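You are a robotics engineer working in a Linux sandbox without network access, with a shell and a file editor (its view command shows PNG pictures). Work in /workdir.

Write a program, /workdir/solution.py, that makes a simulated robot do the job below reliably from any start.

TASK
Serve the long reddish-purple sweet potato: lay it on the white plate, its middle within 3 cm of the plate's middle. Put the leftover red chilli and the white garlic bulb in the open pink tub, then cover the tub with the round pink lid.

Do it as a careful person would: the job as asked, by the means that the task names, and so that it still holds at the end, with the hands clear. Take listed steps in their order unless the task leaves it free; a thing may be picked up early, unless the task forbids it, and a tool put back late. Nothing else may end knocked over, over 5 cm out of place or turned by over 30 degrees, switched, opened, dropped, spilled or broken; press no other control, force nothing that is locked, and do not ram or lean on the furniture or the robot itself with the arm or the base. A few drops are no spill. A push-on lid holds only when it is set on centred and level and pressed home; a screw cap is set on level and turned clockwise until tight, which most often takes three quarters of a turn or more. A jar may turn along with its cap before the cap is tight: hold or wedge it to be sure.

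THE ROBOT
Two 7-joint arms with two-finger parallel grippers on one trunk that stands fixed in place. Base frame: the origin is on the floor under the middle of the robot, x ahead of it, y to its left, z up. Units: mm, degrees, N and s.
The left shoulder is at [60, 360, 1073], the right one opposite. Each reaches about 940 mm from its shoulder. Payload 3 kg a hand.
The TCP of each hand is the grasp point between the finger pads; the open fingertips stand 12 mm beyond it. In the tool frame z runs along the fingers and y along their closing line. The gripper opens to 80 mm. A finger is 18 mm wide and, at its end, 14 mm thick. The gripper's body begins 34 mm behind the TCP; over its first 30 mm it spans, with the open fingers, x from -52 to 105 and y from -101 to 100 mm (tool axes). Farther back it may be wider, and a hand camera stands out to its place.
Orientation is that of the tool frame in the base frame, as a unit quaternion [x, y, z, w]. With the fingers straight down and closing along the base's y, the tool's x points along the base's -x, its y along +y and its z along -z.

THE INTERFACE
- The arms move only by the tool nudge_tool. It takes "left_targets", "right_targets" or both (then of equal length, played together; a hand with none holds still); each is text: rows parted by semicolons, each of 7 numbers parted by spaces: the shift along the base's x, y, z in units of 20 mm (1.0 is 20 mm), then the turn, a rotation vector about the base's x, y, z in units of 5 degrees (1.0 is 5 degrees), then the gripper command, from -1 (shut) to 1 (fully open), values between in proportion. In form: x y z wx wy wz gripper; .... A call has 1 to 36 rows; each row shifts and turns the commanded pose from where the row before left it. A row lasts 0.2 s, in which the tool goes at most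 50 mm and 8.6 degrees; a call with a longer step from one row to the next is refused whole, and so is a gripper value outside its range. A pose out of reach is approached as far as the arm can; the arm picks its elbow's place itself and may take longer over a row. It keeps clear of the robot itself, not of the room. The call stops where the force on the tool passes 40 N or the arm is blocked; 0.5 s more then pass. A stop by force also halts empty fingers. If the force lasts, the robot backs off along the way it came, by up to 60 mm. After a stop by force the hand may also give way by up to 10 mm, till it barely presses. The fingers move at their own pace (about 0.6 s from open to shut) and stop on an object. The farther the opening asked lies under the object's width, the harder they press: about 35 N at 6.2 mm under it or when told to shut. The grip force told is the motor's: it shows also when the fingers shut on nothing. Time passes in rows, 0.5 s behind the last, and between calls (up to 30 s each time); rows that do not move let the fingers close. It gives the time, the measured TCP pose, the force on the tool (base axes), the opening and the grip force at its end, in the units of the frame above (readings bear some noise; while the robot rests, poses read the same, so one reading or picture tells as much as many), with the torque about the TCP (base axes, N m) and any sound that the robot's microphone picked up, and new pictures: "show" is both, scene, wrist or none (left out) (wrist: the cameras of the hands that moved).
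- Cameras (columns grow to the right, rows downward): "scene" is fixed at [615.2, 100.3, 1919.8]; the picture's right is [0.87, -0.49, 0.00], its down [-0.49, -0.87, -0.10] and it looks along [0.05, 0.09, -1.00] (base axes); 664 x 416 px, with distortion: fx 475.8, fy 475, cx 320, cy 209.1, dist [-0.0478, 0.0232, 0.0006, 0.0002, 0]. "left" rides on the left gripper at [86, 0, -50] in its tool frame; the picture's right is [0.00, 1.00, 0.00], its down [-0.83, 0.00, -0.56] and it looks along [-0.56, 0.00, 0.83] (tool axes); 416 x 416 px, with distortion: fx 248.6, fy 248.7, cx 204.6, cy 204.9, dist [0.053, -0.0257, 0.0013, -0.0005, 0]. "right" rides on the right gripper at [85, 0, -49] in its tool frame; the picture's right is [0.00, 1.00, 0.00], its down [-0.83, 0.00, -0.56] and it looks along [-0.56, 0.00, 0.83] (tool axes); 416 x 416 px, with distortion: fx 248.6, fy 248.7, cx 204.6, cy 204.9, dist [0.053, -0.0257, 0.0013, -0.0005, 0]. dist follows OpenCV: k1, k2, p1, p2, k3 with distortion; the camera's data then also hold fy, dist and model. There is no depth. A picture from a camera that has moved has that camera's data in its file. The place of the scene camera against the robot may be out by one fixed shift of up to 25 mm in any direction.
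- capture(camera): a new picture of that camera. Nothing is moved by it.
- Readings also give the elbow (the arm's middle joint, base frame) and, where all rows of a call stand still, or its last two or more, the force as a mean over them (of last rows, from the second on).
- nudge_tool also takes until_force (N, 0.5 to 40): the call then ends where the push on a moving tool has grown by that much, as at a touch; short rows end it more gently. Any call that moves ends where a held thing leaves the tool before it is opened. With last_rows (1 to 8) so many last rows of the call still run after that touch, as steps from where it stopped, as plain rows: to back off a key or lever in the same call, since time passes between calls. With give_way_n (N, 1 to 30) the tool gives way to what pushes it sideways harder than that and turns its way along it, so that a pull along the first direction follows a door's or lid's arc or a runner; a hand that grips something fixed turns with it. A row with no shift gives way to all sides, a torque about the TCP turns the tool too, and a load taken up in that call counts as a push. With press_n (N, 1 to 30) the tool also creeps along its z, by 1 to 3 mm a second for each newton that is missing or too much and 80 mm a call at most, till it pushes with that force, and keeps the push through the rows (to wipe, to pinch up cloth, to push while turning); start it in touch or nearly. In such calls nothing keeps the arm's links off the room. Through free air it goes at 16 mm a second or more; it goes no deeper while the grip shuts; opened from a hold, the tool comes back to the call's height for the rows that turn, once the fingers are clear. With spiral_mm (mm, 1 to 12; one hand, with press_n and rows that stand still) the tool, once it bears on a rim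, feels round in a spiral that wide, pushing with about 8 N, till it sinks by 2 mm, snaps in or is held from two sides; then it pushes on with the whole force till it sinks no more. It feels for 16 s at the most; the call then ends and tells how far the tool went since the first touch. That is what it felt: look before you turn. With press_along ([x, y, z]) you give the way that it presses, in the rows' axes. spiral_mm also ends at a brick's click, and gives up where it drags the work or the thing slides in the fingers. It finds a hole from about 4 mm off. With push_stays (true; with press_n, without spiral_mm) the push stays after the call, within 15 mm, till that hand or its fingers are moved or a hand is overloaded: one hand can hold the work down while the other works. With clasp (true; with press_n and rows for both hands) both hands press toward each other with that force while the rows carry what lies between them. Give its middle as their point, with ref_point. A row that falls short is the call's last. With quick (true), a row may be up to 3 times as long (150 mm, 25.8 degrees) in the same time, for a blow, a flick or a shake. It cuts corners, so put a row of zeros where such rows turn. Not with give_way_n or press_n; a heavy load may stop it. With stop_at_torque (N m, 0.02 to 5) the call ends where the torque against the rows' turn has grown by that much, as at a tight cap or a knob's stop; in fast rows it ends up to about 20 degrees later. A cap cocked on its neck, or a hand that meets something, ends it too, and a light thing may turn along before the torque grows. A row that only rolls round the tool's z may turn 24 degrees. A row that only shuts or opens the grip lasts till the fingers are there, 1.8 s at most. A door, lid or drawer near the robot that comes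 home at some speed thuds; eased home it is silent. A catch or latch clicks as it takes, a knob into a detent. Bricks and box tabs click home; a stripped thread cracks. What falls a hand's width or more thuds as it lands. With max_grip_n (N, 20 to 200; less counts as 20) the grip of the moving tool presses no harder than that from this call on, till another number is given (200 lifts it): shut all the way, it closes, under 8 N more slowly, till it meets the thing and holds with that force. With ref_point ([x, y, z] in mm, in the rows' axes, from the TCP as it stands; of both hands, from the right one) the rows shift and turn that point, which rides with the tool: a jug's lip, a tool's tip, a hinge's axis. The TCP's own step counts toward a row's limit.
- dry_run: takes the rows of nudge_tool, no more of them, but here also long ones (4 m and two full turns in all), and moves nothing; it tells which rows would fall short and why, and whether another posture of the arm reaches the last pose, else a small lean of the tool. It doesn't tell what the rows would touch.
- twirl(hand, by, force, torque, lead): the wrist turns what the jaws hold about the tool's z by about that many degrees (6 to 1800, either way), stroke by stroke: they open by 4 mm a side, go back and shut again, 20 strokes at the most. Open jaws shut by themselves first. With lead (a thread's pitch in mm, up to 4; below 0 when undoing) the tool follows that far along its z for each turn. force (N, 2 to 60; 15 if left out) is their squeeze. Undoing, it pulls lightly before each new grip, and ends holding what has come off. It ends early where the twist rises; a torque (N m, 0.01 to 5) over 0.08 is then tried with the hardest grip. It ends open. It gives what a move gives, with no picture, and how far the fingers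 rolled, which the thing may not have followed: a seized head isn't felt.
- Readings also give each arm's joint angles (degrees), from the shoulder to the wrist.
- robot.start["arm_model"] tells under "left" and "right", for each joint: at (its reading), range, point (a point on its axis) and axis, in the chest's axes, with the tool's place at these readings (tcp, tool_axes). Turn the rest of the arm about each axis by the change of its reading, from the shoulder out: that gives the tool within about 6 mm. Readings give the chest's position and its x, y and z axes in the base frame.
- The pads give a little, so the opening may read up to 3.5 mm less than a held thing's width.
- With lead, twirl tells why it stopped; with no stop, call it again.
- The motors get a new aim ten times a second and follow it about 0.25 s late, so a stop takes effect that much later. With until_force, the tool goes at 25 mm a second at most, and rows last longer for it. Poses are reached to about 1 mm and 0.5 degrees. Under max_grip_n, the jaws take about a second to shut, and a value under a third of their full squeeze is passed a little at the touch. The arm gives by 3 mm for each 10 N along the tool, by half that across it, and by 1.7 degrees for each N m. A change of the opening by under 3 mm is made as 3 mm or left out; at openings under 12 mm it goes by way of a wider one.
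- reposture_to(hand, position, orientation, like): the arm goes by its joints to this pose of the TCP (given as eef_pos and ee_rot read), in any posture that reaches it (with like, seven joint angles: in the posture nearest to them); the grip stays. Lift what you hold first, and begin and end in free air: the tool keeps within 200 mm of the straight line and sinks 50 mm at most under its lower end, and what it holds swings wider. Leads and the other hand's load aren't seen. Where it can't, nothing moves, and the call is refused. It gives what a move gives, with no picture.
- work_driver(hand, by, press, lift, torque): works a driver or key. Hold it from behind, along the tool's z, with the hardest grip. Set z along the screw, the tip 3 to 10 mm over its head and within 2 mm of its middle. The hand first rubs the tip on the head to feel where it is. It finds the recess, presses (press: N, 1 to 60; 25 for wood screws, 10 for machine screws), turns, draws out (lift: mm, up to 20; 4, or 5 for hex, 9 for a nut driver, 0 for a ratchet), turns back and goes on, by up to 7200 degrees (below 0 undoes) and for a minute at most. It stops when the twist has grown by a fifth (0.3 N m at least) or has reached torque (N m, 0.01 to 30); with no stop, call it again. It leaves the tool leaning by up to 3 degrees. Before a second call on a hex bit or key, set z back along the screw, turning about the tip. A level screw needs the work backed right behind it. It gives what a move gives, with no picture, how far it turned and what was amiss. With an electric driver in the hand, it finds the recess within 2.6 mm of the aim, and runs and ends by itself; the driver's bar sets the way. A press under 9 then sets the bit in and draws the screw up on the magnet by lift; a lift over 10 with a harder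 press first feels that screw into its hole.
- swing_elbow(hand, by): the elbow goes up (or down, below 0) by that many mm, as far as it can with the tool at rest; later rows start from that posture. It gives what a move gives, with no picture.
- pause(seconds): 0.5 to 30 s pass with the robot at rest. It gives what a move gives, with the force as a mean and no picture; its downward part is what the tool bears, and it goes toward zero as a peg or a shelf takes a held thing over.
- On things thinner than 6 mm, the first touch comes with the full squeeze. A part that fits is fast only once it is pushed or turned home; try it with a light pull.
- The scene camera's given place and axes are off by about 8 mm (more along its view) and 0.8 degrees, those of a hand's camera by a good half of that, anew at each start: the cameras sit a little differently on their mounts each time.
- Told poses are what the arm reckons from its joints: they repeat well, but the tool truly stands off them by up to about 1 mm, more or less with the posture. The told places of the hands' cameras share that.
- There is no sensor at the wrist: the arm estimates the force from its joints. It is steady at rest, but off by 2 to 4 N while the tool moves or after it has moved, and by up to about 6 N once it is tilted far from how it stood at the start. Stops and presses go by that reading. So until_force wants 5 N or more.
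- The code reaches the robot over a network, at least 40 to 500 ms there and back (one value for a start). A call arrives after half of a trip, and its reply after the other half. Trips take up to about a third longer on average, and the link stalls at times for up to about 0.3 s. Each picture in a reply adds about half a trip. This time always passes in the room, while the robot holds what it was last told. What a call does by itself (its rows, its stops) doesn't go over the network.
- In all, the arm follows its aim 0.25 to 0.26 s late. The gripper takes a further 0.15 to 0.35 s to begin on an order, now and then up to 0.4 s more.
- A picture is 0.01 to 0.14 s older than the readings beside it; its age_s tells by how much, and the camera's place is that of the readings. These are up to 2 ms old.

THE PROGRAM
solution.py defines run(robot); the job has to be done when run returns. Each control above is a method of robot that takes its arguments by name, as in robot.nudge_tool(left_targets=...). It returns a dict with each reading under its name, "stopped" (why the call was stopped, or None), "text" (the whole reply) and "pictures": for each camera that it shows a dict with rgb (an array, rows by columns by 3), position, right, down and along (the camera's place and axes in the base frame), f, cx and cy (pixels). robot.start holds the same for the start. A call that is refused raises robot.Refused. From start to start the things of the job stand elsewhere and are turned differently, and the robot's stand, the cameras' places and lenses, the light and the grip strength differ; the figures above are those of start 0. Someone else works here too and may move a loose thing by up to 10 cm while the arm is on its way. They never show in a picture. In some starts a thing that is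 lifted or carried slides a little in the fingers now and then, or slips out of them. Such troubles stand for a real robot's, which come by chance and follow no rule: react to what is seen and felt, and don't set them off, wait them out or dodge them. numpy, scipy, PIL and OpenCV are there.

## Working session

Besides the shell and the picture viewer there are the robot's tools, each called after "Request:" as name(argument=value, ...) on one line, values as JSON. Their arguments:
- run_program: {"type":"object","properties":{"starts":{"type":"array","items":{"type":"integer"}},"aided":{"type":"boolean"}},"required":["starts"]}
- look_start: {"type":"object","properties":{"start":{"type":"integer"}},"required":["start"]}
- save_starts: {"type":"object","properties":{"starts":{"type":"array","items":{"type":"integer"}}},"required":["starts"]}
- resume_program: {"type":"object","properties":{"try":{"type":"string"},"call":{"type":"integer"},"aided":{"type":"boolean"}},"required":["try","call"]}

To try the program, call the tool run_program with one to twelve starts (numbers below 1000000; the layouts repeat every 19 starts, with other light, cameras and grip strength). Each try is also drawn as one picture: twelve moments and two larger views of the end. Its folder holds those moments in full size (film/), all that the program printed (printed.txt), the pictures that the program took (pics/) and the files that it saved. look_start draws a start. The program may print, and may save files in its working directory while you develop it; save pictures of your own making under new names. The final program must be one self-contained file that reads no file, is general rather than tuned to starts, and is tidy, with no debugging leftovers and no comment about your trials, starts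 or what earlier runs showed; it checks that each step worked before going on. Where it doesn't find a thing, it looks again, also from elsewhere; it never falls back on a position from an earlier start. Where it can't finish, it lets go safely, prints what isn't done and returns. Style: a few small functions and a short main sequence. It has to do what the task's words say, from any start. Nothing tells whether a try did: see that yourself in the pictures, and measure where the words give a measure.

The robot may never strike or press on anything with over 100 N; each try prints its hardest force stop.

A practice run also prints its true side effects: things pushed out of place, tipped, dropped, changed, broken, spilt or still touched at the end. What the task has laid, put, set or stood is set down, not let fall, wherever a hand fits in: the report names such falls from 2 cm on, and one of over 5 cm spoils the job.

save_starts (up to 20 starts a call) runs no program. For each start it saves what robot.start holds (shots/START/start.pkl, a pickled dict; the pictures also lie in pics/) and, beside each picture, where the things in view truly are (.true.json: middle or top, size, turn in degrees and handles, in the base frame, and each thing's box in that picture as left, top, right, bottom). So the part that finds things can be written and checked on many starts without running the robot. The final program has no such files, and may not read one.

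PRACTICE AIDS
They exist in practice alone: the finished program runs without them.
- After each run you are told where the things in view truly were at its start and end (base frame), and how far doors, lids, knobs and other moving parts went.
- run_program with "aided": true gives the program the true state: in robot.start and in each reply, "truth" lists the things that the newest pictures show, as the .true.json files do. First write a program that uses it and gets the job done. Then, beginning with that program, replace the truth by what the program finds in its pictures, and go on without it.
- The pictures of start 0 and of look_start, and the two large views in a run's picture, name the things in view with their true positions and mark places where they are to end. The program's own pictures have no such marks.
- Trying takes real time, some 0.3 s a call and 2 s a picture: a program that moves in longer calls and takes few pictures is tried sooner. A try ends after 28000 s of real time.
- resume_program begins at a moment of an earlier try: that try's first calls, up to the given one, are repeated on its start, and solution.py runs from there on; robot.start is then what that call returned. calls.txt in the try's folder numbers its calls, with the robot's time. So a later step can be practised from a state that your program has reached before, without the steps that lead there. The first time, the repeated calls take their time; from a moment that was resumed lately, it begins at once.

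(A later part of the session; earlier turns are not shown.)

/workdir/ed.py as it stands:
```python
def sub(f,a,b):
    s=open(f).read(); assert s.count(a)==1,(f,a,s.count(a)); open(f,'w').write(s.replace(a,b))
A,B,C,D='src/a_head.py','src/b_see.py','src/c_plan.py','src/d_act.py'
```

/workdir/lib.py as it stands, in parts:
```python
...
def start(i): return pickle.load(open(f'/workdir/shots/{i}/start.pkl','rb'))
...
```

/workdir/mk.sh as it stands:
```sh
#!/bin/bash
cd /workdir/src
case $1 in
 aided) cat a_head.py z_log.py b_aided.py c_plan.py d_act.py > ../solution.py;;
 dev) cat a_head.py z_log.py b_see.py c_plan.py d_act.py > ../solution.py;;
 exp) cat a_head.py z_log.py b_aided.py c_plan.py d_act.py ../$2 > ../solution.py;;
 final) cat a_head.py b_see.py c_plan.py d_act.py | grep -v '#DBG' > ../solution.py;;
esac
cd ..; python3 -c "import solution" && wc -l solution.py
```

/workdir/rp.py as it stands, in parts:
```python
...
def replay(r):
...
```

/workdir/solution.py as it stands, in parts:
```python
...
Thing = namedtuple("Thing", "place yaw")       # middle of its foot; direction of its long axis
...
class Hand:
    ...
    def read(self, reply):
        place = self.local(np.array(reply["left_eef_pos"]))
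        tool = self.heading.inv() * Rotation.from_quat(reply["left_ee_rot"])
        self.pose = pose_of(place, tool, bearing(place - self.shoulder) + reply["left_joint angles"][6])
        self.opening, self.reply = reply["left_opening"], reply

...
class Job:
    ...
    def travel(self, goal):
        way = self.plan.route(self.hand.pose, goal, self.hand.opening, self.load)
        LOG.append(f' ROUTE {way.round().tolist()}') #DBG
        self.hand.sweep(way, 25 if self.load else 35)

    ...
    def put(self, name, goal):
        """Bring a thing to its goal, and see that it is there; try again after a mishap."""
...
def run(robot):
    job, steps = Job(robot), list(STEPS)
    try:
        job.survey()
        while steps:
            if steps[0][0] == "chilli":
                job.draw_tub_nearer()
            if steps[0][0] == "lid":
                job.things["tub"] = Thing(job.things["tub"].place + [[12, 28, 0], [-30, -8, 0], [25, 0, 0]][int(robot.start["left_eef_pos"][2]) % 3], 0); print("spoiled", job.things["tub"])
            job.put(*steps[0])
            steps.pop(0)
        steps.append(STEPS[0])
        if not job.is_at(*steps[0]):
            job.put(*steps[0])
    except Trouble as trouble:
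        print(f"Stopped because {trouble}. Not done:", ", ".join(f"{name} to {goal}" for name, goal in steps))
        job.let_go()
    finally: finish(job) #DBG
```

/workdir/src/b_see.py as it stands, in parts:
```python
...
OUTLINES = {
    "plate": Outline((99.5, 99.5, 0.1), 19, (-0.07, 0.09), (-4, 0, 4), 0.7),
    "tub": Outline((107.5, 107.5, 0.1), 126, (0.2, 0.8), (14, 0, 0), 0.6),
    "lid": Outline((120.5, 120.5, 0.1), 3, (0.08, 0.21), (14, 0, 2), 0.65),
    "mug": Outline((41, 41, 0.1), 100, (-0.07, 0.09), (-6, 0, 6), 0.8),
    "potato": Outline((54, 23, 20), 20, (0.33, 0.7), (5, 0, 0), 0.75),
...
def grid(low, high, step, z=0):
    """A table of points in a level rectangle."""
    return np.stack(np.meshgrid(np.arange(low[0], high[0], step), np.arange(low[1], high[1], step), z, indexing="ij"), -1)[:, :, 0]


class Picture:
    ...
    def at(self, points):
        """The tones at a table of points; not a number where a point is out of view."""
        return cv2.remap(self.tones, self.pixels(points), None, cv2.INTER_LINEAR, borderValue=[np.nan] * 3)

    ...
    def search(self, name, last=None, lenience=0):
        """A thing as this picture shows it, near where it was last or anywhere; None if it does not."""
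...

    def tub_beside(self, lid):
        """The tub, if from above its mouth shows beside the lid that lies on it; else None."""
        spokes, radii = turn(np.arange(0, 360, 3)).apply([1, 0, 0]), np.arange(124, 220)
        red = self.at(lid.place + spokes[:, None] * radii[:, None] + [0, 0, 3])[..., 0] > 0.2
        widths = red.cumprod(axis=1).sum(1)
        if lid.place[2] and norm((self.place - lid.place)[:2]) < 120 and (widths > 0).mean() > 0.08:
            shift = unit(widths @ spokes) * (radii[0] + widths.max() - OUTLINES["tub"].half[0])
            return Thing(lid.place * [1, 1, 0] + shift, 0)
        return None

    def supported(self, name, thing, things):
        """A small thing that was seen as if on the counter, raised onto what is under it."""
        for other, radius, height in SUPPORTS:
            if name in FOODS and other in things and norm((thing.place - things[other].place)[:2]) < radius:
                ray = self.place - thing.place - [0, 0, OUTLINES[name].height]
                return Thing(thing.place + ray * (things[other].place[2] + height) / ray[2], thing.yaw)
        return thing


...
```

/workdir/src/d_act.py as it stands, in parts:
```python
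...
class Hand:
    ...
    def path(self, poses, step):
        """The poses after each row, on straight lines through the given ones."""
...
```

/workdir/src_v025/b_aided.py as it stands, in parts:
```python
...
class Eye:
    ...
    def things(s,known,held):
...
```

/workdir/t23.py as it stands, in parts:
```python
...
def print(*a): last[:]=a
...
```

```bash
cd /workdir && python3 - <<'E'
exec(open('ed.py').read())
sub(D,"{way.round().tolist()}","{np.round(way).tolist()}")
E
./mk.sh dev && python3 - <<'E'
s=open('/workdir/solution.py').read()
a="""            job.put(*steps[0])
            steps.pop(0)
"""
b="""            if steps[0][0] == "lid":
                t = job.things["tub"]
                job.things["tub"] = Thing(t.place + [[12,28,0],[-30,-8,0],[25,0,0]][int(robot.start["left_eef_pos"][2])%3], 0)
            job.put(*steps[0])
            steps.pop(0)
"""
assert s.count(a)==1
open('/workdir/solution.py','w').write(s.replace(a,b))
E
python3 -c "import solution"; cat ev.py; cat t54.py | head -60
```

```text
1005 solution.py
import sys,re
# compact log between times
L=open(f'/workdir/runs/{sys.argv[1]}/log.txt').read().split('\n');a,b=float(sys.argv[2]),float(sys.argv[3]);t=0
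for l in L:
    if l[0]!=' ': t=float(l.split()[0])
    if not a<=t<=b or ' swing ' in l: continue
    m=re.match(r'([\d.]+ \w+) \[([^\]]*)\] err \[([^\]]*)\] F (\[[^\]]*\]) q (\[[^\]]*\]) op ([\d.]+) (.*)',l)
    if m:
        e=[round(float(x)) for x in m[3].split()]
        print(m[1],[round(float(x)) for x in m[2].split()],e[:3] if max(map(abs,e))>2 else '',m[6],m[7][:17]+' '+m[4] if m[7] else '')
    elif not re.search(r'moved [0-3]\.\d$',l): print(re.sub(' +',' ',l))
from vt import *
import multiprocessing as mp
SRC=sys.argv[1]
exec(open(SRC+'/a_head.py').read()+open(SRC+'/c_plan.py').read());np.set_printoptions(precision=0)
USED=SIEVE
def gapinfo(P,way,op,load):
    global SIEVE,FURNITURE
    balls=np.vstack([hand_balls(op,14)]+([load.balls] if load else []));ps=np.linspace(way[:-1],way[1:],50,axis=1).reshape(-1,6)
    pts=np.concatenate([placed(balls,ps),P.wrist(ps)[0]],2);r=np.r_[balls[:,3],53,53,50];out={}
    F=FURNITURE;T=dict(P.things);SIEVE=(386,479,3100,77,18)
    out['furn']=(P.gaps(pts,list(T))-r).min(1);FURNITURE=F[:0]
    for n in T: out[n]=(P.gaps(pts,[k for k in T if k!=n])-r).min(1)
    SIEVE=(386,479,310,77,18);out['sieve']=(P.gaps(pts,list(T))-r).min(1);SIEVE=USED;FURNITURE=F
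    return {n:(round(g.min()),round(min(g[0],g[-1]))) for n,g in out.items() if g.min()<min(g[0]-2,g[-1]-2,25) or g.min()<(25 if n=='sieve' else 3)}
def one(i):
    rng=np.random.default_rng(i);s=start(i%19);R,t=room(i%19);fr=(Rot.from_matrix(R),t+R@[543,-104,860])
    T=true_things(truth(i%19).values(),fr);sh=fr[0].inv().apply(np.add(s["chest position"], s["arm_model"]["left"]["point"][0])-fr[1])
    P=Planner(sh);P.things.update(T);P.things.setdefault('mug',Thing(np.array([197,350,0.]),60));o=[];t0=time.process_time()
    mv=['lid','garlic','potato','chilli','lid'][i%5];pose=P.view(*VIEWS[-1])
    def go(goal,op,load,tag):
        nonlocal pose
        t=time.process_time();w=P.route(pose,goal,op,load);t=time.process_time()-t;g=gapinfo(P,np.vstack([pose,w]),op,load);pose=goal
        if g or t>10: o.append(f'   {tag} {t:.0f}s {g}')
    try:
      for n,goal in STEPS:
        if n=='chilli':
            ex=norm((T['tub'].place-sh)[:2])-EASY_REACH
            if ex>10: P.things['tub']=Thing(T['tub'].place-[min(ex,28)-4,0,0],0)
        op=GRIPS[n].opening;g=P.grasp(n);go(g+70*UP,op,None,'to '+n)
        if n==mv:
            for _ in range(500):
                th=Thing(P.things[n].place+turn(rng.uniform(0,360)).apply([rng.uniform(60,100),0,0]),P.things[n].yaw);b=thing_balls(n,th)
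                if (P.gaps(np.float32(b[:,:3].T[:,None]),[n])-b[:,3]).min()>(-8 if n=='lid' else 3) and (b[:,0]-b[:,3]).min()>15 and (b[:,0]+b[:,3]).max()<590 and (b[:,1]+b[:,3]).max()<548: P.things[n]=th;break
            o.append(f'  moved {n} {P.things[n].place}')
            if n=='lid' and not P.is_handy('lid'): o.append('   draw');P.things[n]=Thing(BESIDE_SIEVE*1.,0)
            g=P.grasp(n);go(g+70*UP,op,None,'again '+n)
        th=P.things.pop(n);b=thing_balls(n,th);b[:,:3]=rotation(g).inv().apply(b[:,:3]-g[:3]);op=dict(potato=45,chilli=13,garlic=49,lid=22)[n];L=Load(n,th,g,op,b)
        pose=P.lift(L) if hasattr(P,'lift') else g+20*UP
        if norm((pose-g)[:2])>6:o.append(f'   lift {n} {(pose-g)[:2]}')
        if n in('potato','lid'): z=4 if n=='potato' else 126;p=P.set_down(L,P.things[goal].place+[0,0,z],[goal]);go(p+45*UP,op,L,'carry '+n);pose=p+70*UP
        else: z=4;p=P.into_tub(L);go(p+135*UP,op,L,'carry '+n)
        P.things[n]=Thing(P.things[goal].place+[0,0,z],th.yaw+p[5]-g[5]);go(P.view(P.things[n].place,340),op+20,None,'view '+n)
    except Trouble as e: o.append(f'   TROUBLE {e}')
    return f'{i} {time.process_time()-t0:.0f}s\n'+'\n'.join(o)
with mp.Pool(2) as pool:
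    for r in pool.imap(one,range(int(sys.argv[2]),int(sys.argv[3]))): print(r,flush=True)
```

Request:
run_program(starts=[42,39,46])

```text
start 42: the program ran to its end; ended at 380 s after 162 calls; force stops 0; side effects: none; picture: runs/027_start42/film.png
truly, at the start (base frame, mm): sweet potato middle [585.0, 373.0, 880.0], turned 1.0 degrees; plate middle [560.0, 80.0, 871.0], turned -90.0 degrees; chilli middle [502.0, 287.0, 867.0], turned -90.0 degrees; washing tub middle [780.0, 55.0, 923.0], turned -90.0 degrees; garlic middle [725.0, 403.0, 882.0], turned 1.0 degrees; tub lid middle [860.0, 265.0, 882.0], turned -90.0 degrees; sieve middle [827.0, 375.0, 1182.0], turned -90.0 degrees; mug middle [650.0, 263.0, 910.0], turned 60.0 degrees
truly, at the end (base frame, mm): sweet potato middle [559.0, 80.0, 884.0], turned 4.0 degrees; plate middle [560.0, 80.0, 871.0], turned -90.0 degrees; washing tub middle [778.0, 55.0, 923.0], turned -88.0 degrees; tub lid middle [781.0, 56.0, 1008.0], turned -101.0 degrees; mug middle [650.0, 263.0, 910.0], turned 60.0 degrees; fridge freezer door middle [508.0, -568.0, 1265.0], turned to 0.0 degrees (shut 0.0, open 112.0); chopping board middle [825.0, -91.0, 1090.0], turned 180.0 degrees; sieve middle [827.0, 375.0, 1182.0], turned -90.0 degrees
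truly, parts that move: right sink door turns from 0 (shut) to 95 (open) degrees: 0 at the start, 0 to 0 on the way, 0 at the end; corner cupboard door turns from 0 (shut) to 95 (open) degrees: 0 at the start, 0 to 0 on the way, 0 at the end; fridge freezer door turns from 0 (shut) to 112 (open) degrees: 0 at the start, 0 to 0 on the way, 0 at the end
REL chilli z 60 short -0.5 low 12 mean 33
REL garlic z 55 short 0.7 low 31 mean 31
Trying again: the lid is not in the hand.

start 39: the program ran to its end; ended at 323 s after 168 calls; force stops 0; side effects: none; picture: runs/027_start39/film.png
truly, at the start (base frame, mm): sweet potato middle [636.0, 386.0, 880.0], turned 1.0 degrees; plate middle [660.0, 80.0, 871.0], turned -90.0 degrees; chilli middle [589.0, 257.0, 867.0], turned 62.0 degrees; washing tub middle [880.0, 55.0, 923.0], turned -90.0 degrees; garlic middle [783.0, 396.0, 882.0], turned -133.0 degrees; tub lid middle [960.0, 265.0, 882.0], turned -90.0 degrees; sieve middle [927.0, 375.0, 1182.0], turned -90.0 degrees; mug middle [750.0, 263.0, 910.0], turned 60.0 degrees
truly, at the end (base frame, mm): sweet potato middle [660.0, 82.0, 884.0], turned 17.0 degrees; plate middle [660.0, 80.0, 871.0], turned -90.0 degrees; washing tub middle [854.0, 58.0, 923.0], turned -93.0 degrees; tub lid middle [843.0, 58.0, 1008.0], turned -109.0 degrees; mug middle [750.0, 263.0, 910.0], turned 60.0 degrees; chopping board middle [925.0, -91.0, 1090.0], turned 180.0 degrees; sieve middle [927.0, 375.0, 1182.0], turned -90.0 degrees
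truly, parts that move: right sink door turns from 0 (shut) to 95 (open) degrees: 0 at the start, 0 to 0 on the way, 0 at the end; corner cupboard door turns from 0 (shut) to 95 (open) degrees: 0 at the start, 0 to 0 on the way, 0 at the end
REL chilli z 62 short -0.0 low 10 mean 34
REL garlic z 62 short 0.8 low 36 mean 36

start 46: the program ran to its end; ended at 362 s after 190 calls; force stops 0; side effects: garlic was let fall 3 cm into its place; picture: runs/027_start46/film.png
truly, at the start (base frame, mm): sweet potato middle [178.0, 743.0, 880.0], turned 46.0 degrees; plate middle [375.0, 488.0, 871.0], turned -45.0 degrees; chilli middle [190.0, 626.0, 867.0], turned -27.0 degrees; washing tub middle [548.0, 626.0, 923.0], turned -45.0 degrees; garlic middle [262.0, 833.0, 882.0], turned 46.0 degrees; tub lid middle [456.0, 831.0, 882.0], turned -45.0 degrees; fridge freezer door middle [796.0, -7.0, 1265.0], turned to 0.0 degrees (shut 0.0, open 112.0); chopping board middle [683.0, 555.0, 1090.0], turned -135.0 degrees; mug middle [309.0, 682.0, 910.0], turned 105.0 degrees; sieve middle [354.0, 885.0, 1182.0], turned -45.0 degrees
truly, at the end (base frame, mm): sweet potato middle [376.0, 489.0, 884.0], turned -11.0 degrees; plate middle [375.0, 488.0, 871.0], turned -45.0 degrees; tub lid middle [522.0, 618.0, 1008.0], turned -106.0 degrees; mug middle [309.0, 682.0, 910.0], turned 105.0 degrees; chopping board middle [683.0, 555.0, 1090.0], turned -135.0 degrees; sieve middle [354.0, 885.0, 1182.0], turned -45.0 degrees
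truly, parts that move: fridge freezer door turns from 0 (shut) to 112 (open) degrees: 0 at the start, 0 to 0 on the way, 0 at the end; corner cupboard door turns from 0 (shut) to 95 (open) degrees: 0 at the start, 0 to 0 on the way, 0 at the end
Trying again: the hand does not get down into the tub.
REL chilli z 65 short 5.1 low 6 mean 33
REL garlic z 58 short 3.8 low 33 mean 33
```

```bash
cd /workdir; python3 ev.py 027_start42 190 400; echo ------; python3 ev.py 027_start39 220 400
```

```text
194.3 move [290, 366, 141, 16, 8, -199]  49.9 
198.3 move [364, 199, 190, 24, 20, -220]  49.9 
 PIC 14 left
201.4 move [364, 199, 190, 24, 20, -220]  49.9 
207.9 move [364, 198, 55, 24, 20, -219] [0, 0, 3] 49.9 
 REL
210.3 grip [363, 198, 55, 24, 20, -219]  57.8 
212.5 grip [363, 198, 55, 24, 20, -219]  41.9 
216.2 move [363, 198, 187, 24, 20, -220] [0, 0, -3] 41.9 
 ROUTE [[252.0, 187.0, 250.0, 34.0, -9.0, -191.0]]
218.6 move [252, 187, 250, 34, -9, -191]  41.9 
222.0 grip [252, 187, 250, 34, -9, -191]  79.9 
 PIC 15 left
 chilli [358.9 181.5 0. ] 159 moved 20.8
 garlic [357.2 213.6 0. ] -0 moved 57.2
226.7 grip [252, 187, 250, 34, -9, -191]  48.1 
 ROUTE [[282.0, 248.0, 241.0, 38.0, -9.0, -186.0], [359.0, 376.0, 117.0, 34.0, -6.0, -187.0], [417.0, 368.0, 111.0, 35.0, -5.0, -185.0]]
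231.7 move [418, 369, 112, 34, -4, -186]  48.1 
 PIC 16 left
234.8 move [417, 371, 112, 35, -5, -185]  48.1 
238.7 move [417, 371, 40, 34, -4, -186]  48.1 
241.1 grip [417, 371, 40, 34, -4, -186]  0.0 
242.8 grip [417, 371, 40, 34, -4, -186]  10.1 
244.9 move [417, 372, 101, 34, -4, -186]  10.1 
 ROUTE [[337.0, 347.0, 156.0, 37.0, -0.0, -183.0], [303.0, 344.0, 209.0, 40.0, 1.0, -179.0], [289.0, 360.0, 234.0, 44.0, 4.0, -175.0]]
249.3 move [288, 359, 234, 45, 4, -175]  10.1 
253.1 grip [288, 360, 234, 45, 4, -175]  79.9 
 PIC 17 left
 lid [361.1 423.1 0. ] -0 moved 76.6
258.4 grip [288, 360, 234, 45, 4, -175]  48.1 
 ROUTE [[251.0, 392.0, 205.0, 34.0, 1.0, -98.0], [287.0, 426.0, 134.0, 33.0, -11.0, -26.0], [361.0, 423.0, 111.0, 32.0, -11.0, -23.0]]
264.3 move [254, 395, 199, 33, 0, -92]  48.1 
269.0 move [361, 424, 111, 32, -11, -23]  48.1 
 PIC 18 left
272.1 move [362, 422, 111, 33, -11, -23]  48.1 
276.1 move [362, 420, 42, 33, -11, -23]  48.1 
278.0 grip [362, 420, 41, 33, -11, -23]  22.7 
279.8 move [380, 426, 61, 33, -11, -23]  22.7 
 ROUTE [[347.0, 515.0, 153.0, 47.0, -23.0, -23.0], [277.0, 234.0, 212.0, 33.0, -11.0, -23.0], [363.0, 160.0, 212.0, 33.0, -11.0, -23.0]]
287.6 move [364, 160, 212, 32, -11, -23]  22.5 
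290.0 move [362, 159, 213, 32, -11, -23]  22.5 
293.3 move [363, 160, 166, 32, -11, -23] [0, 0, 11] 22.5 stopped in row 12 [-1.4, 0.5, 0.8]
294.8 move [363, 160, 166, 33, -11, -23] [0, 1, 11] 22.5 stopped in row 3  [-0.5, 0.5, 2.2]
295.9 move [363, 160, 166, 33, -11, -23]  22.5 
297.9 grip [363, 160, 167, 33, -11, -23]  44.5 
299.8 move [363, 161, 237, 33, -11, -23]  44.5 
 ROUTE [[299.0, 163.0, 220.0, 46.0, -7.0, -54.0], [227.0, 201.0, 342.0, 41.0, -11.0, -172.0], [242.0, 194.0, 364.0, 42.0, -10.0, -191.0]]
304.5 move [282, 171, 249, 45, -8, -82]  44.5 
308.5 move [248, 191, 306, 42, -9, -137]  44.5 
312.3 move [242, 194, 363, 42, -10, -191]  44.5 
315.6 grip [242, 194, 364, 42, -10, -191]  79.6 
 PIC 19 left
319.8 grip [242, 194, 364, 42, -10, -191]  47.5 
 ROUTE [[230.0, 192.0, 335.0, 44.0, -19.0, -146.0], [282.0, 165.0, 225.0, 34.0, -6.0, -45.0], [363.0, 161.0, 237.0, 32.0, -5.0, -10.0]]
324.5 move [236, 189, 320, 43, -18, -133]  47.5 
328.7 move [269, 172, 254, 37, -10, -71]  47.5 
332.7 move [362, 161, 237, 32, -6, -11]  47.5 
 PIC 20 left
335.8 move [363, 160, 238, 32, -5, -10]  47.5 
339.7 move [361, 161, 167, 32, -5, -10]  47.5 
341.7 grip [361, 161, 167, 32, -6, -11]  22.5 
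343.2 move [361, 170, 187, 32, -6, -11]  22.5 
 ROUTE [[352.0, 179.0, 200.0, 33.0, -7.0, -16.0], [342.0, 175.0, 202.0, 31.0, -11.0, -19.0], [338.0, 161.0, 212.0, 30.0, -12.0, -23.0]]
347.0 move [338, 162, 211, 30, -12, -22]  22.5 
349.4 move [338, 162, 212, 31, -12, -23]  22.5 
352.6 move [339, 161, 167, 30, -13, -23] [1, 0, 12] 22.7 stopped in row 12 [-1.4, 0.1, -0.1]
354.1 move [339, 161, 167, 30, -13, -23] [0, 0, 12] 22.5 stopped in row 3  [-1.9, 1.4, -1.1]
355.2 move [339, 161, 168, 30, -13, -23]  22.5 
357.2 grip [339, 161, 168, 31, -12, -22]  44.5 
359.1 move [339, 162, 239, 31, -12, -22]  44.5 
 ROUTE [[256.0, 165.0, 265.0, 42.0, -13.0, -72.0], [236.0, 190.0, 356.0, 38.0, -10.0, -174.0], [235.0, 191.0, 369.0, 38.0, -10.0, -191.0]]
363.5 move [254, 166, 271, 42, -12, -79]  44.5 
367.5 move [243, 182, 325, 39, -11, -140]  44.5 
371.3 move [235, 191, 369, 38, -10, -191]  44.5 
374.5 grip [235, 190, 368, 38, -10, -191]  79.9 
 PIC 21 left
 ROUTE [[44.0, 222.0, 257.0, 31.0, -13.0, -197.0]]
377.9 move [44, 222, 257, 31, -12, -197]  79.9 
 PIC 22 left
------
220.5 move [413, 370, 61, 35, -4, -186]  22.7 
 ROUTE [[341.0, 379.0, 194.0, 41.0, 6.0, -187.0], [259.0, 202.0, 248.0, 34.0, -8.0, -192.0], [281.0, 154.0, 212.0, 33.0, -11.0, -198.0]]
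227.4 move [282, 154, 212, 34, -11, -198]  22.7 
229.2 move [281, 153, 212, 33, -11, -199]  22.7 
232.3 move [281, 154, 164, 33, -12, -198] [0, 1, 10] 22.7 stopped in row 12 [0.4, 0.9, 1.1]
233.4 move [281, 154, 165, 33, -12, -198] [0, 1, 10] 22.7 stopped in row 2  [1.8, 0.3, 1.9]
234.3 move [281, 154, 166, 33, -12, -198]  22.7 
236.0 grip [281, 155, 167, 33, -11, -198]  44.6 
237.7 move [281, 155, 237, 33, -11, -198]  44.6 
 ROUTE [[250.0, 161.0, 271.0, 37.0, -13.0, -196.0], [212.0, 177.0, 359.0, 33.0, -9.0, -192.0], [203.0, 179.0, 378.0, 33.0, -8.0, -190.0]]
241.8 move [204, 178, 377, 33, -8, -190]  44.6 
244.4 grip [204, 178, 377, 33, -8, -190]  79.6 
 PIC 19 left
 lid [288.4 156.7 126. ] 0 moved 6.6
248.1 grip [204, 178, 377, 33, -8, -190]  47.5 
 ROUTE [[208.0, 176.0, 355.0, 31.0, -9.0, -190.0], [230.0, 172.0, 274.0, 23.0, -9.0, -202.0], [288.0, 157.0, 237.0, 14.0, -9.0, -213.0]]
252.3 move [287, 157, 237, 14, -9, -213]  47.5 
 PIC 20 left
254.5 move [288, 156, 237, 14, -9, -213]  47.5 
258.2 move [289, 158, 166, 14, -9, -213]  47.5 
259.8 grip [289, 158, 167, 14, -9, -213]  22.3 
261.1 move [289, 171, 186, 14, -9, -213]  22.3 
 ROUTE [[275.0, 185.0, 195.0, 12.0, -10.0, -211.0], [271.0, 192.0, 198.0, 15.0, -8.0, -209.0], [263.0, 212.0, 212.0, 15.0, -8.0, -208.0]]
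265.3 move [264, 213, 211, 15, -8, -208]  22.3 
267.5 move [264, 213, 211, 15, -8, -208]  22.3 
270.6 move [264, 213, 166, 16, -8, -208] [1, 0, 11] 22.3 stopped in row 12 [0.4, -0.3, 3.9]
271.9 move [263, 212, 165, 15, -8, -208] [0, 0, 11] 22.7 stopped in row 3  [1.4, 0.2, 3.4]
272.8 move [263, 212, 166, 15, -8, -208]  22.7 
274.5 grip [263, 212, 166, 15, -8, -208]  44.6 
276.1 move [264, 212, 237, 15, -8, -208]  44.6 
 ROUTE [[225.0, 221.0, 289.0, 26.0, -8.0, -200.0], [188.0, 231.0, 369.0, 31.0, -6.0, -188.0], [182.0, 231.0, 379.0, 33.0, -6.0, -186.0]]
279.9 move [180, 231, 378, 33, -6, -186]  44.6 
282.5 grip [181, 231, 378, 33, -6, -186]  79.6 
 PIC 21 left
 lid [261.2 214.6 126. ] 0 moved 4.5
286.1 grip [181, 231, 378, 33, -6, -186]  47.5 
 ROUTE [[186.0, 225.0, 357.0, 31.0, -5.0, -188.0], [235.0, 215.0, 267.0, 23.0, -4.0, -188.0], [261.0, 215.0, 237.0, 19.0, -3.0, -189.0]]
289.8 move [262, 215, 237, 20, -3, -188]  47.5 
 PIC 22 left
292.0 move [262, 214, 238, 19, -3, -188]  47.5 
295.6 move [262, 214, 168, 19, -3, -189]  47.5 
297.3 grip [262, 214, 167, 19, -3, -189]  22.7 
298.6 move [262, 214, 188, 19, -3, -189]  22.7 
 ROUTE [[276.0, 200.0, 200.0, 19.0, -7.0, -194.0], [292.0, 181.0, 206.0, 18.0, -7.0, -200.0], [301.0, 162.0, 212.0, 18.0, -7.0, -201.0]]
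302.3 move [301, 162, 212, 18, -7, -201]  22.7 
304.1 move [301, 162, 212, 18, -7, -201]  22.7 
307.3 move [302, 163, 166, 18, -8, -201] [0, 1, 10] 22.7 stopped in row 12 [-0.3, 1.1, 3.2]
308.4 move [301, 162, 165, 18, -7, -201] [0, 0, 10] 22.7 stopped in row 2  [0.8, 0.3, 2.0]
309.3 move [301, 162, 167, 18, -7, -201]  22.7 
310.9 grip [301, 162, 167, 18, -7, -201]  44.6 
312.6 move [301, 162, 237, 18, -7, -201]  44.6 
 ROUTE [[241.0, 176.0, 267.0, 33.0, -7.0, -198.0], [219.0, 180.0, 354.0, 32.0, -8.0, -189.0], [222.0, 189.0, 378.0, 33.0, -8.0, -188.0]]
316.6 move [222, 188, 378, 33, -8, -188]  44.6 
319.2 grip [222, 188, 378, 33, -8, -188]  79.6 
 PIC 23 left
 ROUTE [[40.0, 217.0, 256.0, 32.0, -10.0, -193.0]]
321.9 move [40, 218, 256, 32, -10, -193]  79.6 
 PIC 24 left
```

```bash
cd /workdir && python3 ev.py 027_start46 90 400
```

```text
90.6 move [98, 190, 199, 11, 0, -128]  67.2 
94.2 move [75, 194, 280, 24, -5, -190]  67.2 
 PIC 8 left
 ROUTE [[254.0, 178.0, 248.0, 34.0, -6.0, -186.0]]
97.3 move [254, 179, 247, 34, -6, -186]  67.2 
 PIC 9 left
102.0 grip [254, 178, 247, 34, -6, -186]  40.2 
 ROUTE [[220.0, 227.0, 226.0, 27.0, -9.0, -166.0], [121.0, 377.0, 153.0, 10.0, -18.0, -107.0], [74.0, 441.0, 87.0, 2.0, -22.0, -78.0]]
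106.5 move [153, 326, 177, 16, -15, -126]  40.2 
110.2 move [73, 440, 87, 1, -23, -78]  40.2 
 PIC 10 left
112.0 move [73, 443, 87, 2, -22, -78]  40.2 
115.9 move [73, 444, 17, 2, -22, -79]  40.2 stopped in row 15 [0.2, 0.9, 0.1]
116.7 move [72, 443, 16, 2, -22, -79]  40.2 
118.9 grip [72, 443, 16, 2, -22, -79]  13.6 
120.1 move [72, 443, 36, 2, -22, -79]  13.4 
 ROUTE [[54.0, 393.0, 116.0, -5.0, -28.0, -100.0], [299.0, 189.0, 229.0, 23.0, 12.0, -184.0], [367.0, 191.0, 195.0, 27.0, 19.0, -207.0]]
125.8 move [124, 334, 149, 3, -17, -124]  13.6 
128.9 move [247, 233, 205, 17, 3, -167]  13.6 
131.7 move [367, 191, 195, 27, 19, -207]  13.6 
 PIC 11 left
133.4 move [366, 191, 194, 27, 19, -207]  13.6 
139.7 move [366, 191, 65, 27, 19, -207] [0, 0, 8] 13.6 stopped in row 28 [0.7, 0.5, 0.0]
140.7 move [366, 190, 66, 27, 19, -207] [0, 0, 8] 13.6 stopped in row 2  [-0.8, 1.4, -0.5]
143.9 move [367, 191, 194, 27, 20, -207]  13.6 
 ROUTE [[346.0, 187.0, 216.0, 28.0, 17.0, -204.0], [289.0, 182.0, 237.0, 32.0, 3.0, -192.0], [253.0, 178.0, 248.0, 34.0, -5.0, -183.0]]
147.5 move [252, 177, 248, 34, -5, -183]  13.6 
 PIC 12 left
 tub [328.6 165.6 0. ] 0 moved 10.4
 ROUTE [[295.0, 192.0, 225.0, 26.0, 13.0, -186.0], [326.0, 202.0, 214.0, 21.0, 23.0, -186.0], [346.0, 206.0, 195.0, 19.0, 27.0, -186.0]]
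153.5 move [346, 206, 196, 19, 28, -186]  13.6 
 PIC 13 left
155.2 move [346, 206, 195, 19, 28, -186]  13.6 
161.5 move [346, 206, 66, 18, 28, -186] [0, 0, 8] 13.4 stopped in row 28 [-0.5, 1.4, 1.6]
162.6 move [346, 206, 65, 18, 27, -186] [1, 0, 7] 13.6 stopped in row 2  [0.4, 0.6, 2.7]
 REL
164.2 grip [346, 205, 64, 18, 27, -186]  21.6 
165.9 grip [345, 205, 65, 18, 27, -186]  4.8 
169.3 move [346, 207, 194, 18, 27, -187]  4.8 
 ROUTE [[246.0, 185.0, 253.0, 33.0, -6.0, -185.0]]
171.1 move [247, 185, 252, 34, -6, -185]  4.8 
174.3 grip [247, 186, 253, 34, -5, -185]  80.0 
 PIC 14 left
 tub [316.7 171.4 0. ] -0 moved 13.2
 chilli [334.2 211.6 0. ] 163 moved 46.4
177.2 grip [247, 186, 253, 34, -5, -185]  72.0 
 ROUTE [[224.0, 240.0, 224.0, 33.0, 6.0, -184.0], [233.0, 483.0, 134.0, 5.0, -1.0, -159.0], [281.0, 507.0, 91.0, 0.0, 0.0, -155.0]]
182.1 move [281, 507, 91, 0, 0, -155]  72.0 
 PIC 15 left
183.9 move [280, 507, 91, 0, 0, -154]  72.0 
187.3 move [280, 507, 21, 0, 0, -155]  72.0 
189.3 grip [280, 507, 21, 0, 0, -155]  49.8 
190.5 move [280, 495, 42, 0, 0, -155]  49.8 
 ROUTE [[232.0, 483.0, 139.0, 17.0, 9.0, -165.0], [274.0, 264.0, 194.0, 14.0, 22.0, -195.0], [330.0, 216.0, 190.0, 17.0, 26.0, -202.0]]
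196.6 move [250, 396, 161, 16, 14, -177]  49.8 
199.8 move [329, 215, 189, 17, 26, -202]  49.8 
 PIC 16 left
201.6 move [330, 216, 189, 17, 26, -202]  49.8 
207.9 move [330, 216, 59, 17, 26, -202] [0, 1, 6] 49.8 stopped in row 28 [1.8, 0.2, 1.5]
208.9 move [330, 216, 58, 17, 26, -202] [0, 1, 6] 49.8 stopped in row 2  [0.8, 1.0, 1.5]
 REL
210.5 grip [330, 217, 58, 17, 26, -202]  57.4 
212.0 grip [330, 217, 58, 17, 26, -202]  41.4 
215.4 move [329, 216, 190, 17, 26, -202]  41.4 
 ROUTE [[235.0, 191.0, 258.0, 33.0, -5.0, -184.0]]
217.2 move [234, 191, 257, 34, -5, -184]  41.4 
219.6 grip [234, 191, 257, 34, -5, -184]  80.0 
 PIC 17 left
 chilli [333.4 202. 0. ] 165 moved 9.3
 garlic [319.4 233.1 0. ] 0 moved 61.7
223.1 grip [234, 191, 257, 34, -5, -184]  48.0 
 ROUTE [[232.0, 269.0, 239.0, 35.0, 4.0, -105.0], [332.0, 376.0, 152.0, 24.0, 15.0, 15.0], [415.0, 370.0, 111.0, 23.0, 18.0, 36.0]]
227.9 move [232, 268, 239, 35, 4, -105]  48.0 
231.9 move [292, 333, 185, 28, 11, -32]  48.0 
235.9 move [415, 370, 112, 22, 18, 36]  48.0 
 PIC 18 left
237.7 move [419, 370, 111, 23, 18, 36]  48.0 
241.2 move [419, 370, 41, 23, 18, 36]  48.0 
242.8 grip [419, 370, 41, 23, 18, 36]  22.8 
244.0 move [418, 371, 61, 23, 18, 36]  22.8 
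 ROUTE [[337.0, 401.0, 195.0, 30.0, 30.0, 34.0], [320.0, 242.0, 244.0, 28.0, -2.0, -5.0], [285.0, 165.0, 212.0, 28.0, -5.0, -12.0]]
249.3 move [331, 341, 214, 29, 18, 20]  22.6 
252.6 move [286, 166, 212, 28, -6, -12]  22.6 
254.2 move [285, 165, 212, 28, -5, -12]  22.6 
257.1 move [286, 165, 167, 28, -5, -12] [0, 0, 12] 22.8 stopped in row 12 [0.0, 0.2, -1.2]
258.1 move [286, 165, 166, 28, -5, -12] [0, 0, 11] 22.8 stopped in row 2  [-0.5, 0.1, -0.8]
258.9 move [286, 165, 168, 28, -5, -12]  22.8 
260.4 grip [286, 165, 168, 28, -5, -12]  44.8 
262.0 move [286, 165, 239, 28, -6, -12]  44.8 
 ROUTE [[232.0, 180.0, 303.0, 36.0, -11.0, -102.0], [216.0, 181.0, 352.0, 32.0, -6.0, -164.0], [205.0, 186.0, 377.0, 33.0, -6.0, -186.0]]
266.1 move [248, 176, 282, 34, -10, -74]  44.8 
269.6 move [223, 180, 330, 34, -8, -136]  44.8 
272.8 move [205, 185, 377, 33, -6, -186]  44.8 
275.3 grip [206, 185, 377, 33, -6, -186]  79.8 
 PIC 19 left
 potato [112.2 185.8 0. ] 117 moved 6.0
278.4 grip [206, 185, 377, 33, -6, -186]  47.8 
 ROUTE [[213.0, 189.0, 353.0, 35.0, -5.0, -180.0], [228.0, 193.0, 273.0, 26.0, 1.0, -172.0], [284.0, 166.0, 237.0, 19.0, 6.0, -160.0]]
282.0 move [284, 166, 236, 19, 7, -160]  47.8 
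 PIC 20 left
283.9 move [284, 166, 238, 20, 6, -160]  47.8 
287.4 move [284, 166, 167, 20, 6, -160]  47.8 
289.0 grip [283, 166, 167, 20, 6, -160]  22.6 
290.2 move [284, 170, 187, 20, 6, -160]  22.6 
 ROUTE [[298.0, 196.0, 206.0, 19.0, 2.0, -167.0], [308.0, 208.0, 210.0, 20.0, 3.0, -170.0], [314.0, 215.0, 212.0, 20.0, 2.0, -173.0]]
294.1 move [314, 214, 212, 20, 2, -173]  22.6 
295.7 move [315, 214, 212, 20, 2, -173]  22.6 
298.7 move [315, 215, 165, 20, 2, -173] [0, 1, 10] 22.6 stopped in row 12 [-0.3, -0.4, 0.8]
299.9 move [314, 214, 164, 20, 2, -173] [-1, 0, 9] 22.8 stopped in row 3  [1.0, 0.3, 3.2]
300.6 move [314, 215, 165, 20, 2, -173]  22.8 
302.2 grip [314, 214, 165, 20, 2, -173]  44.8 
303.8 move [314, 214, 235, 20, 2, -173]  44.8 
 ROUTE [[238.0, 226.0, 263.0, 33.0, -2.0, -179.0], [220.0, 223.0, 350.0, 33.0, -2.0, -179.0], [226.0, 228.0, 378.0, 35.0, -3.0, -180.0]]
307.7 move [226, 228, 378, 35, -3, -180]  44.8 
310.5 grip [226, 229, 377, 35, -3, -180]  79.8 
 PIC 21 left
313.8 grip [226, 229, 377, 35, -3, -180]  47.8 
 ROUTE [[211.0, 210.0, 349.0, 30.0, -1.0, -129.0], [246.0, 219.0, 254.0, 19.0, -3.0, -33.0], [314.0, 216.0, 237.0, 17.0, -3.0, -12.0]]
317.9 move [213, 210, 342, 30, -2, -123]  47.8 
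321.3 move [237, 217, 280, 22, -3, -60]  47.8 
324.4 move [314, 216, 237, 17, -4, -12]  47.8 
 PIC 22 left
326.2 move [315, 215, 237, 17, -4, -12]  47.8 
329.6 move [315, 214, 167, 17, -3, -12]  47.8 
331.1 grip [315, 213, 167, 17, -3, -12]  22.6 
332.3 move [315, 214, 187, 17, -3, -12]  22.6 
 ROUTE [[314.0, 198.0, 200.0, 17.0, -3.0, -12.0], [311.0, 177.0, 208.0, 17.0, -3.0, -12.0], [313.0, 171.0, 212.0, 17.0, -3.0, -12.0]]
336.2 move [313, 172, 212, 17, -4, -12]  22.6 
337.9 move [313, 172, 211, 17, -4, -12]  22.6 
340.7 move [314, 171, 166, 17, -4, -12] [0, 0, 11] 22.6 stopped in row 12 [0.9, 0.5, -0.7]
341.8 move [314, 171, 166, 17, -4, -12] [0, 0, 11] 22.8 stopped in row 2  [0.2, -0.8, 1.0]
342.5 move [314, 171, 168, 17, -4, -12]  22.6 
344.1 grip [314, 171, 168, 17, -4, -12]  44.8 
345.6 move [313, 171, 238, 17, -4, -12]  44.8 
 ROUTE [[254.0, 169.0, 243.0, 32.0, -8.0, -48.0], [220.0, 181.0, 347.0, 32.0, -5.0, -160.0], [226.0, 189.0, 376.0, 35.0, -5.0, -185.0]]
349.8 move [249, 171, 262, 32, -8, -68]  44.8 
353.1 move [229, 178, 317, 32, -6, -128]  44.8 
356.4 move [226, 189, 376, 35, -5, -185]  44.8 
358.8 grip [226, 189, 376, 35, -5, -186]  79.6 
 PIC 23 left
 ROUTE [[78.0, 200.0, 281.0, 24.0, -7.0, -192.0]]
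361.2 move [78, 201, 280, 24, -7, -192]  79.6 
 PIC 24 left
```

```bash
cd /workdir && ls runs/027_start39/pics | head -80 | tr '\n' ' '; cat mont.py; cat rp.py
```

```text
000_left.json 000_left.png 000_right.json 000_right.png 000_scene.json 000_scene.png 001_scene.json 001_scene.png 004_scene.json 004_scene.png 007_left.json 007_left.png 013_left.json 013_left.png 019_left.json 019_left.png 023_left.json 023_left.png 028_left.json 028_left.png 037_left.json 037_left.png 048_left.json 048_left.png 052_left.json 052_left.png 057_left.json 057_left.png 068_left.json 068_left.png 075_left.json 075_left.png 088_left.json 088_left.png 099_left.json 099_left.png 106_left.json 106_left.png 117_left.json 117_left.png 129_left.json 129_left.png 134_left.json 134_left.png 152_left.json 152_left.png 156_left.json 156_left.png 174_left.json 174_left.png 179_left.json 179_left.png 197_left.json 197_left.png 200_left.json 200_left.png import sys,glob,os
from PIL import Image, ImageDraw
def mont(files,out,cols=3,scale=1.0):
    ims=[Image.open(f).convert('RGB') for f in files]
    ims=[im.resize((int(im.width*scale),int(im.height*scale)),Image.LANCZOS) for im in ims]
    w=max(i.width for i in ims);h=max(i.height for i in ims)
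    W=Image.new('RGB',(w*cols,h*((len(ims)+cols-1)//cols)))
    for k,(f,im) in enumerate(zip(files,ims)):
        ImageDraw.Draw(im).text((4,4),os.path.basename(f),fill=(255,255,0));W.paste(im,(w*(k%cols),h*(k//cols)))
    W.save(out)
if __name__=='__main__': mont(sys.argv[4:],sys.argv[1],int(sys.argv[2]),float(sys.argv[3]))
exec(open('/workdir/vt.py').read())
def replay(r):
    "pictures of an unaided run, in its final frame"
    R=pickle.load(open(f'/workdir/runs/{r}/record2.pkl','rb'));fs=[f for f in sorted(glob.glob(f'/workdir/runs/{r}/pics/*.png')) if '/000_' not in f];greys={};out=[];k=0
    for cam,pos,op,pose in R['pics']:
        while not(fs[k].endswith(cam+'.png') and np.abs(np.array(json.load(open(fs[k][:-4]+'.json'))['position'])-pos).max()<0.06): k+=1
        s=loadpic(fs[k]);P=Picture(s,greys.setdefault(cam,steel_tone(s)));P.file=fs[k];k+=1
        P.reframe(turn(R['heading']),R['corner']);P.correct(R['errors'][cam]);P.cam,P.pose,P.opening=cam,pose,op
        if cam=='left':
            gap=max(op/2-4,0);(l,t),(rr,_)=P.pixels(pose[:3]+rotation(pose).apply([[13,-gap,12],[13,gap,12]])).astype(int)
            if len(out)>4: P.tones[t:,:l]=P.tones[t:,rr:]=np.nan
            else: P.tones[296:,:110]=P.tones[296:,300:]=np.nan
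        out.append(P)
    return out
import re
exec(open('/workdir/src/c_plan.py').read())
def state(r,t):
    "planner with the things as known at time t; and the logged poses"
    i=int(r.split('start')[1]);s=start(i%19);R2=pickle.load(open(f'runs/{r}/record2.pkl','rb'))
    P=Planner(turn(R2['heading']).inv().apply(np.add(s["chest position"], s["arm_model"]["left"]["point"][0])-R2['corner']));poses=[]
    now=0
    for l in open(f'runs/{r}/log.txt'):
        m=re.match(r'([\d.]+) (\w+) \[([^\]]*)\].* q \[([^\]]*)\] op ([\d.]+)',l)
        if m: now=float(m[1]);poses.append((now,np.array(m[3].split(),float),float(m[5]),np.array(m[4].split(),float)))
        m=re.match(r'   (\w+) \[([^\]]*)\] (\S+)',l)
        if m and now<=t: P.things[m[1]]=Thing(np.array(m[2].split(),float),float(m[3]))
    return P,poses
def load_of(P,name,g,op):
    th=P.things.pop(name);b=thing_balls(name,th);b[:,:3]=rotation(g).inv().apply(b[:,:3]-g[:3]);return Load(name,th,g,op,b)
```

```bash
cd /workdir && ls runs/027_start46/pics/*.png | tail -7 | tr '\n' ' '; python3 mont.py m.png 3 1.0 runs/027_start39/pics/152_left.png runs/027_start39/pics/174_left.png runs/027_start39/pics/197_left.png $(ls runs/027_start46/pics/*.png | tail -6 | sed -n '1p;3p;5p')
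```

```text
runs/027_start46/pics/143_left.png runs/027_start46/pics/167_left.png runs/027_start46/pics/172_left.png runs/027_start46/pics/189_left.png runs/027_start46/pics/198_left.png runs/027_start46/pics/220_left.png runs/027_start46/pics/223_left.png 
```

View /workdir/m.png

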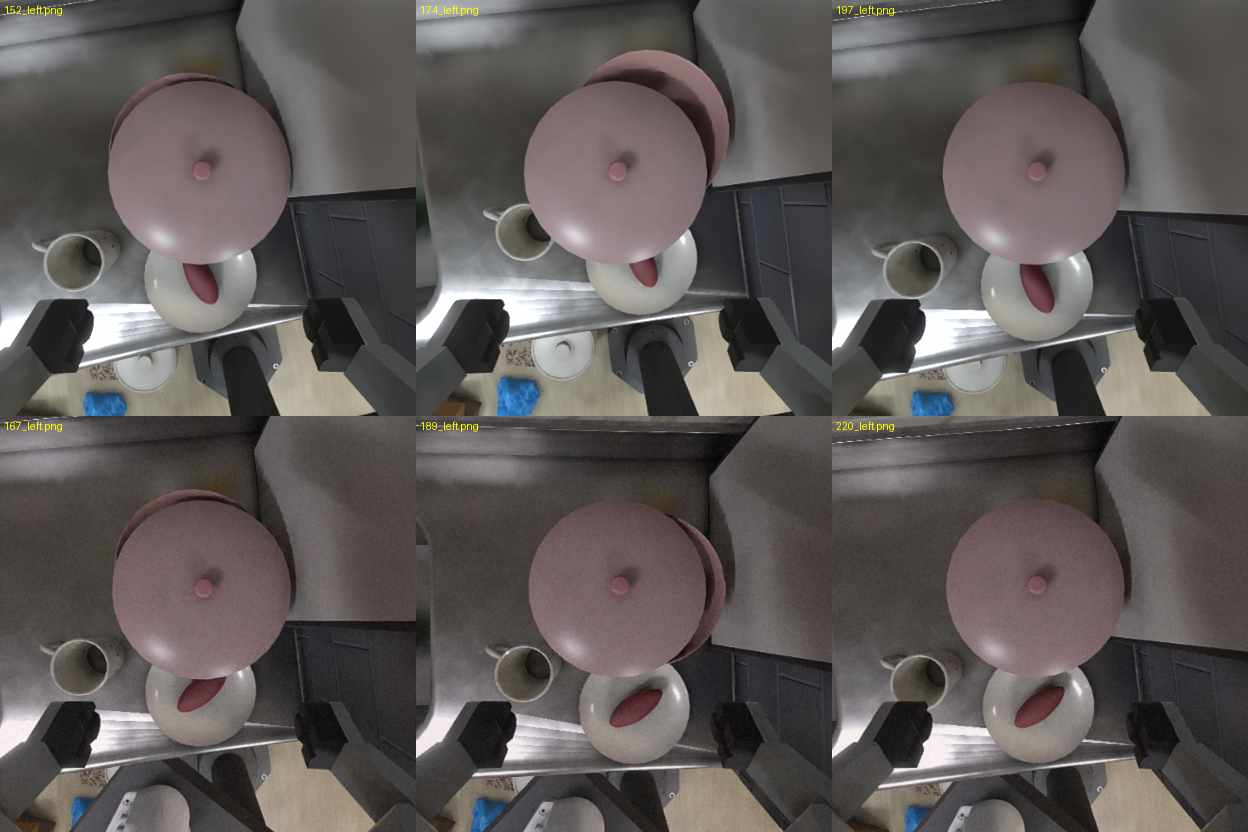

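```bash
cd /workdir && python3 - <<'E'
exec(open('ed.py').read())
s=open(B).read()
a=s.index("    def tub_beside");b=s.index("    def supported")
s=s[:a]+'''    def tub_beside(self, lid):
        """The tub, if from above its mouth shows beside the lid that lies on it; else None."""
        offsets = grid([-230] * 2, [231] * 2, 2)
        radii = norm(offsets, axis=2)
        red = self.at(lid.place + offsets + [0, 0, 3])[..., 0] > 0.2
        mouth = np.float32(radii < OUTLINES["tub"].half[0])
        area = 4 * cv2.filter2D(np.float32(np.where(red, 1, -1) * (radii > 123)), -1, mouth)
        if lid.place[2] and norm((self.place - lid.place)[:2]) < 120 and area.max() > 300:
            return Thing(lid.place * [1, 1, 0] + offsets.reshape(-1, 3)[area.argmax()], 0)
        return None

'''+s[b:]
open(B,'w').write(s)
E
cat > t58.py <<'E'
exec(open('rp.py').read())
for r in sorted(glob.glob('runs/02[0-7]_*')):
    r=os.path.basename(r)
    if not os.path.exists(f'runs/{r}/record2.pkl') or r.startswith('026'): continue
    Ps=replay(r);o=[]
    for k,P in enumerate(Ps):
        if k<15 or P.cam!='left' or P.pose[2]<330: continue
        l=P.search('lid',Thing(np.array([320,165,126.]),0),0.15)
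        if l and l.place[2]:
            t=P.tub_beside(l);o.append(f"{k} lid {l.place[:2].round()} tub {t.place[:2].round() if t else None}")
    print(r,o,flush=True)
E
python3 t58.py 2>&1 | tail -50; python3 ev.py 022_start46 110 175
```

```text
Traceback (most recent call last):
  File "/workdir/t58.py", line 3, in <module>
    r=os.path.basename(r)
      ^^
NameError: name 'os' is not defined. Did you forget to import 'os'?
111.2 grip [70, 444, 17, 2, -23, -80]  13.6 
112.4 move [70, 443, 36, 2, -23, -80]  13.6 
117.3 move [181, 454, 165, 9, -4, -123]  13.6 
120.6 move [286, 345, 205, 18, 16, -173]  13.6 
123.8 move [353, 198, 195, 21, 25, -193]  13.6 
 PIC 10 left
125.5 move [354, 198, 195, 21, 25, -193]  13.6 
131.8 move [354, 198, 63, 21, 25, -193] [1, -1, 6] 13.6 stopped in row 28 [1.5, -0.1, 1.5]
133.0 move [354, 198, 62, 21, 25, -193] [0, 0, 5] 13.6 stopped in row 2  [-0.4, 1.5, 1.2]
 REL
134.4 grip [354, 197, 62, 21, 26, -193]  21.6 
135.9 grip [354, 197, 62, 21, 26, -193]  4.8 
139.3 move [353, 198, 195, 21, 25, -193]  4.8 
141.1 move [247, 181, 253, 34, -6, -184]  4.8 
144.3 grip [247, 181, 253, 34, -6, -184]  80.0 
 PIC 11 left
 tub [323.9 165. 0. ] -0 moved 11.1
 chilli [338.5 213. 0. ] 152 moved 53.9
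146.2 grip [247, 181, 253, 34, -6, -184]  72.0 
151.6 move [279, 506, 92, 0, 0, -142]  72.0 
 PIC 12 left
153.4 move [279, 507, 91, 0, 0, -143]  72.0 
156.8 move [280, 507, 21, 0, 0, -143]  72.0 
158.8 grip [279, 507, 21, 0, 0, -143]  49.4 
160.0 move [279, 507, 41, 0, 0, -143]  49.4 
164.4 move [292, 378, 136, 10, 14, -178]  49.4 
167.4 move [340, 208, 190, 19, 25, -206]  49.4 
 PIC 13 left
169.1 move [341, 209, 189, 19, 25, -206]  49.4 
```

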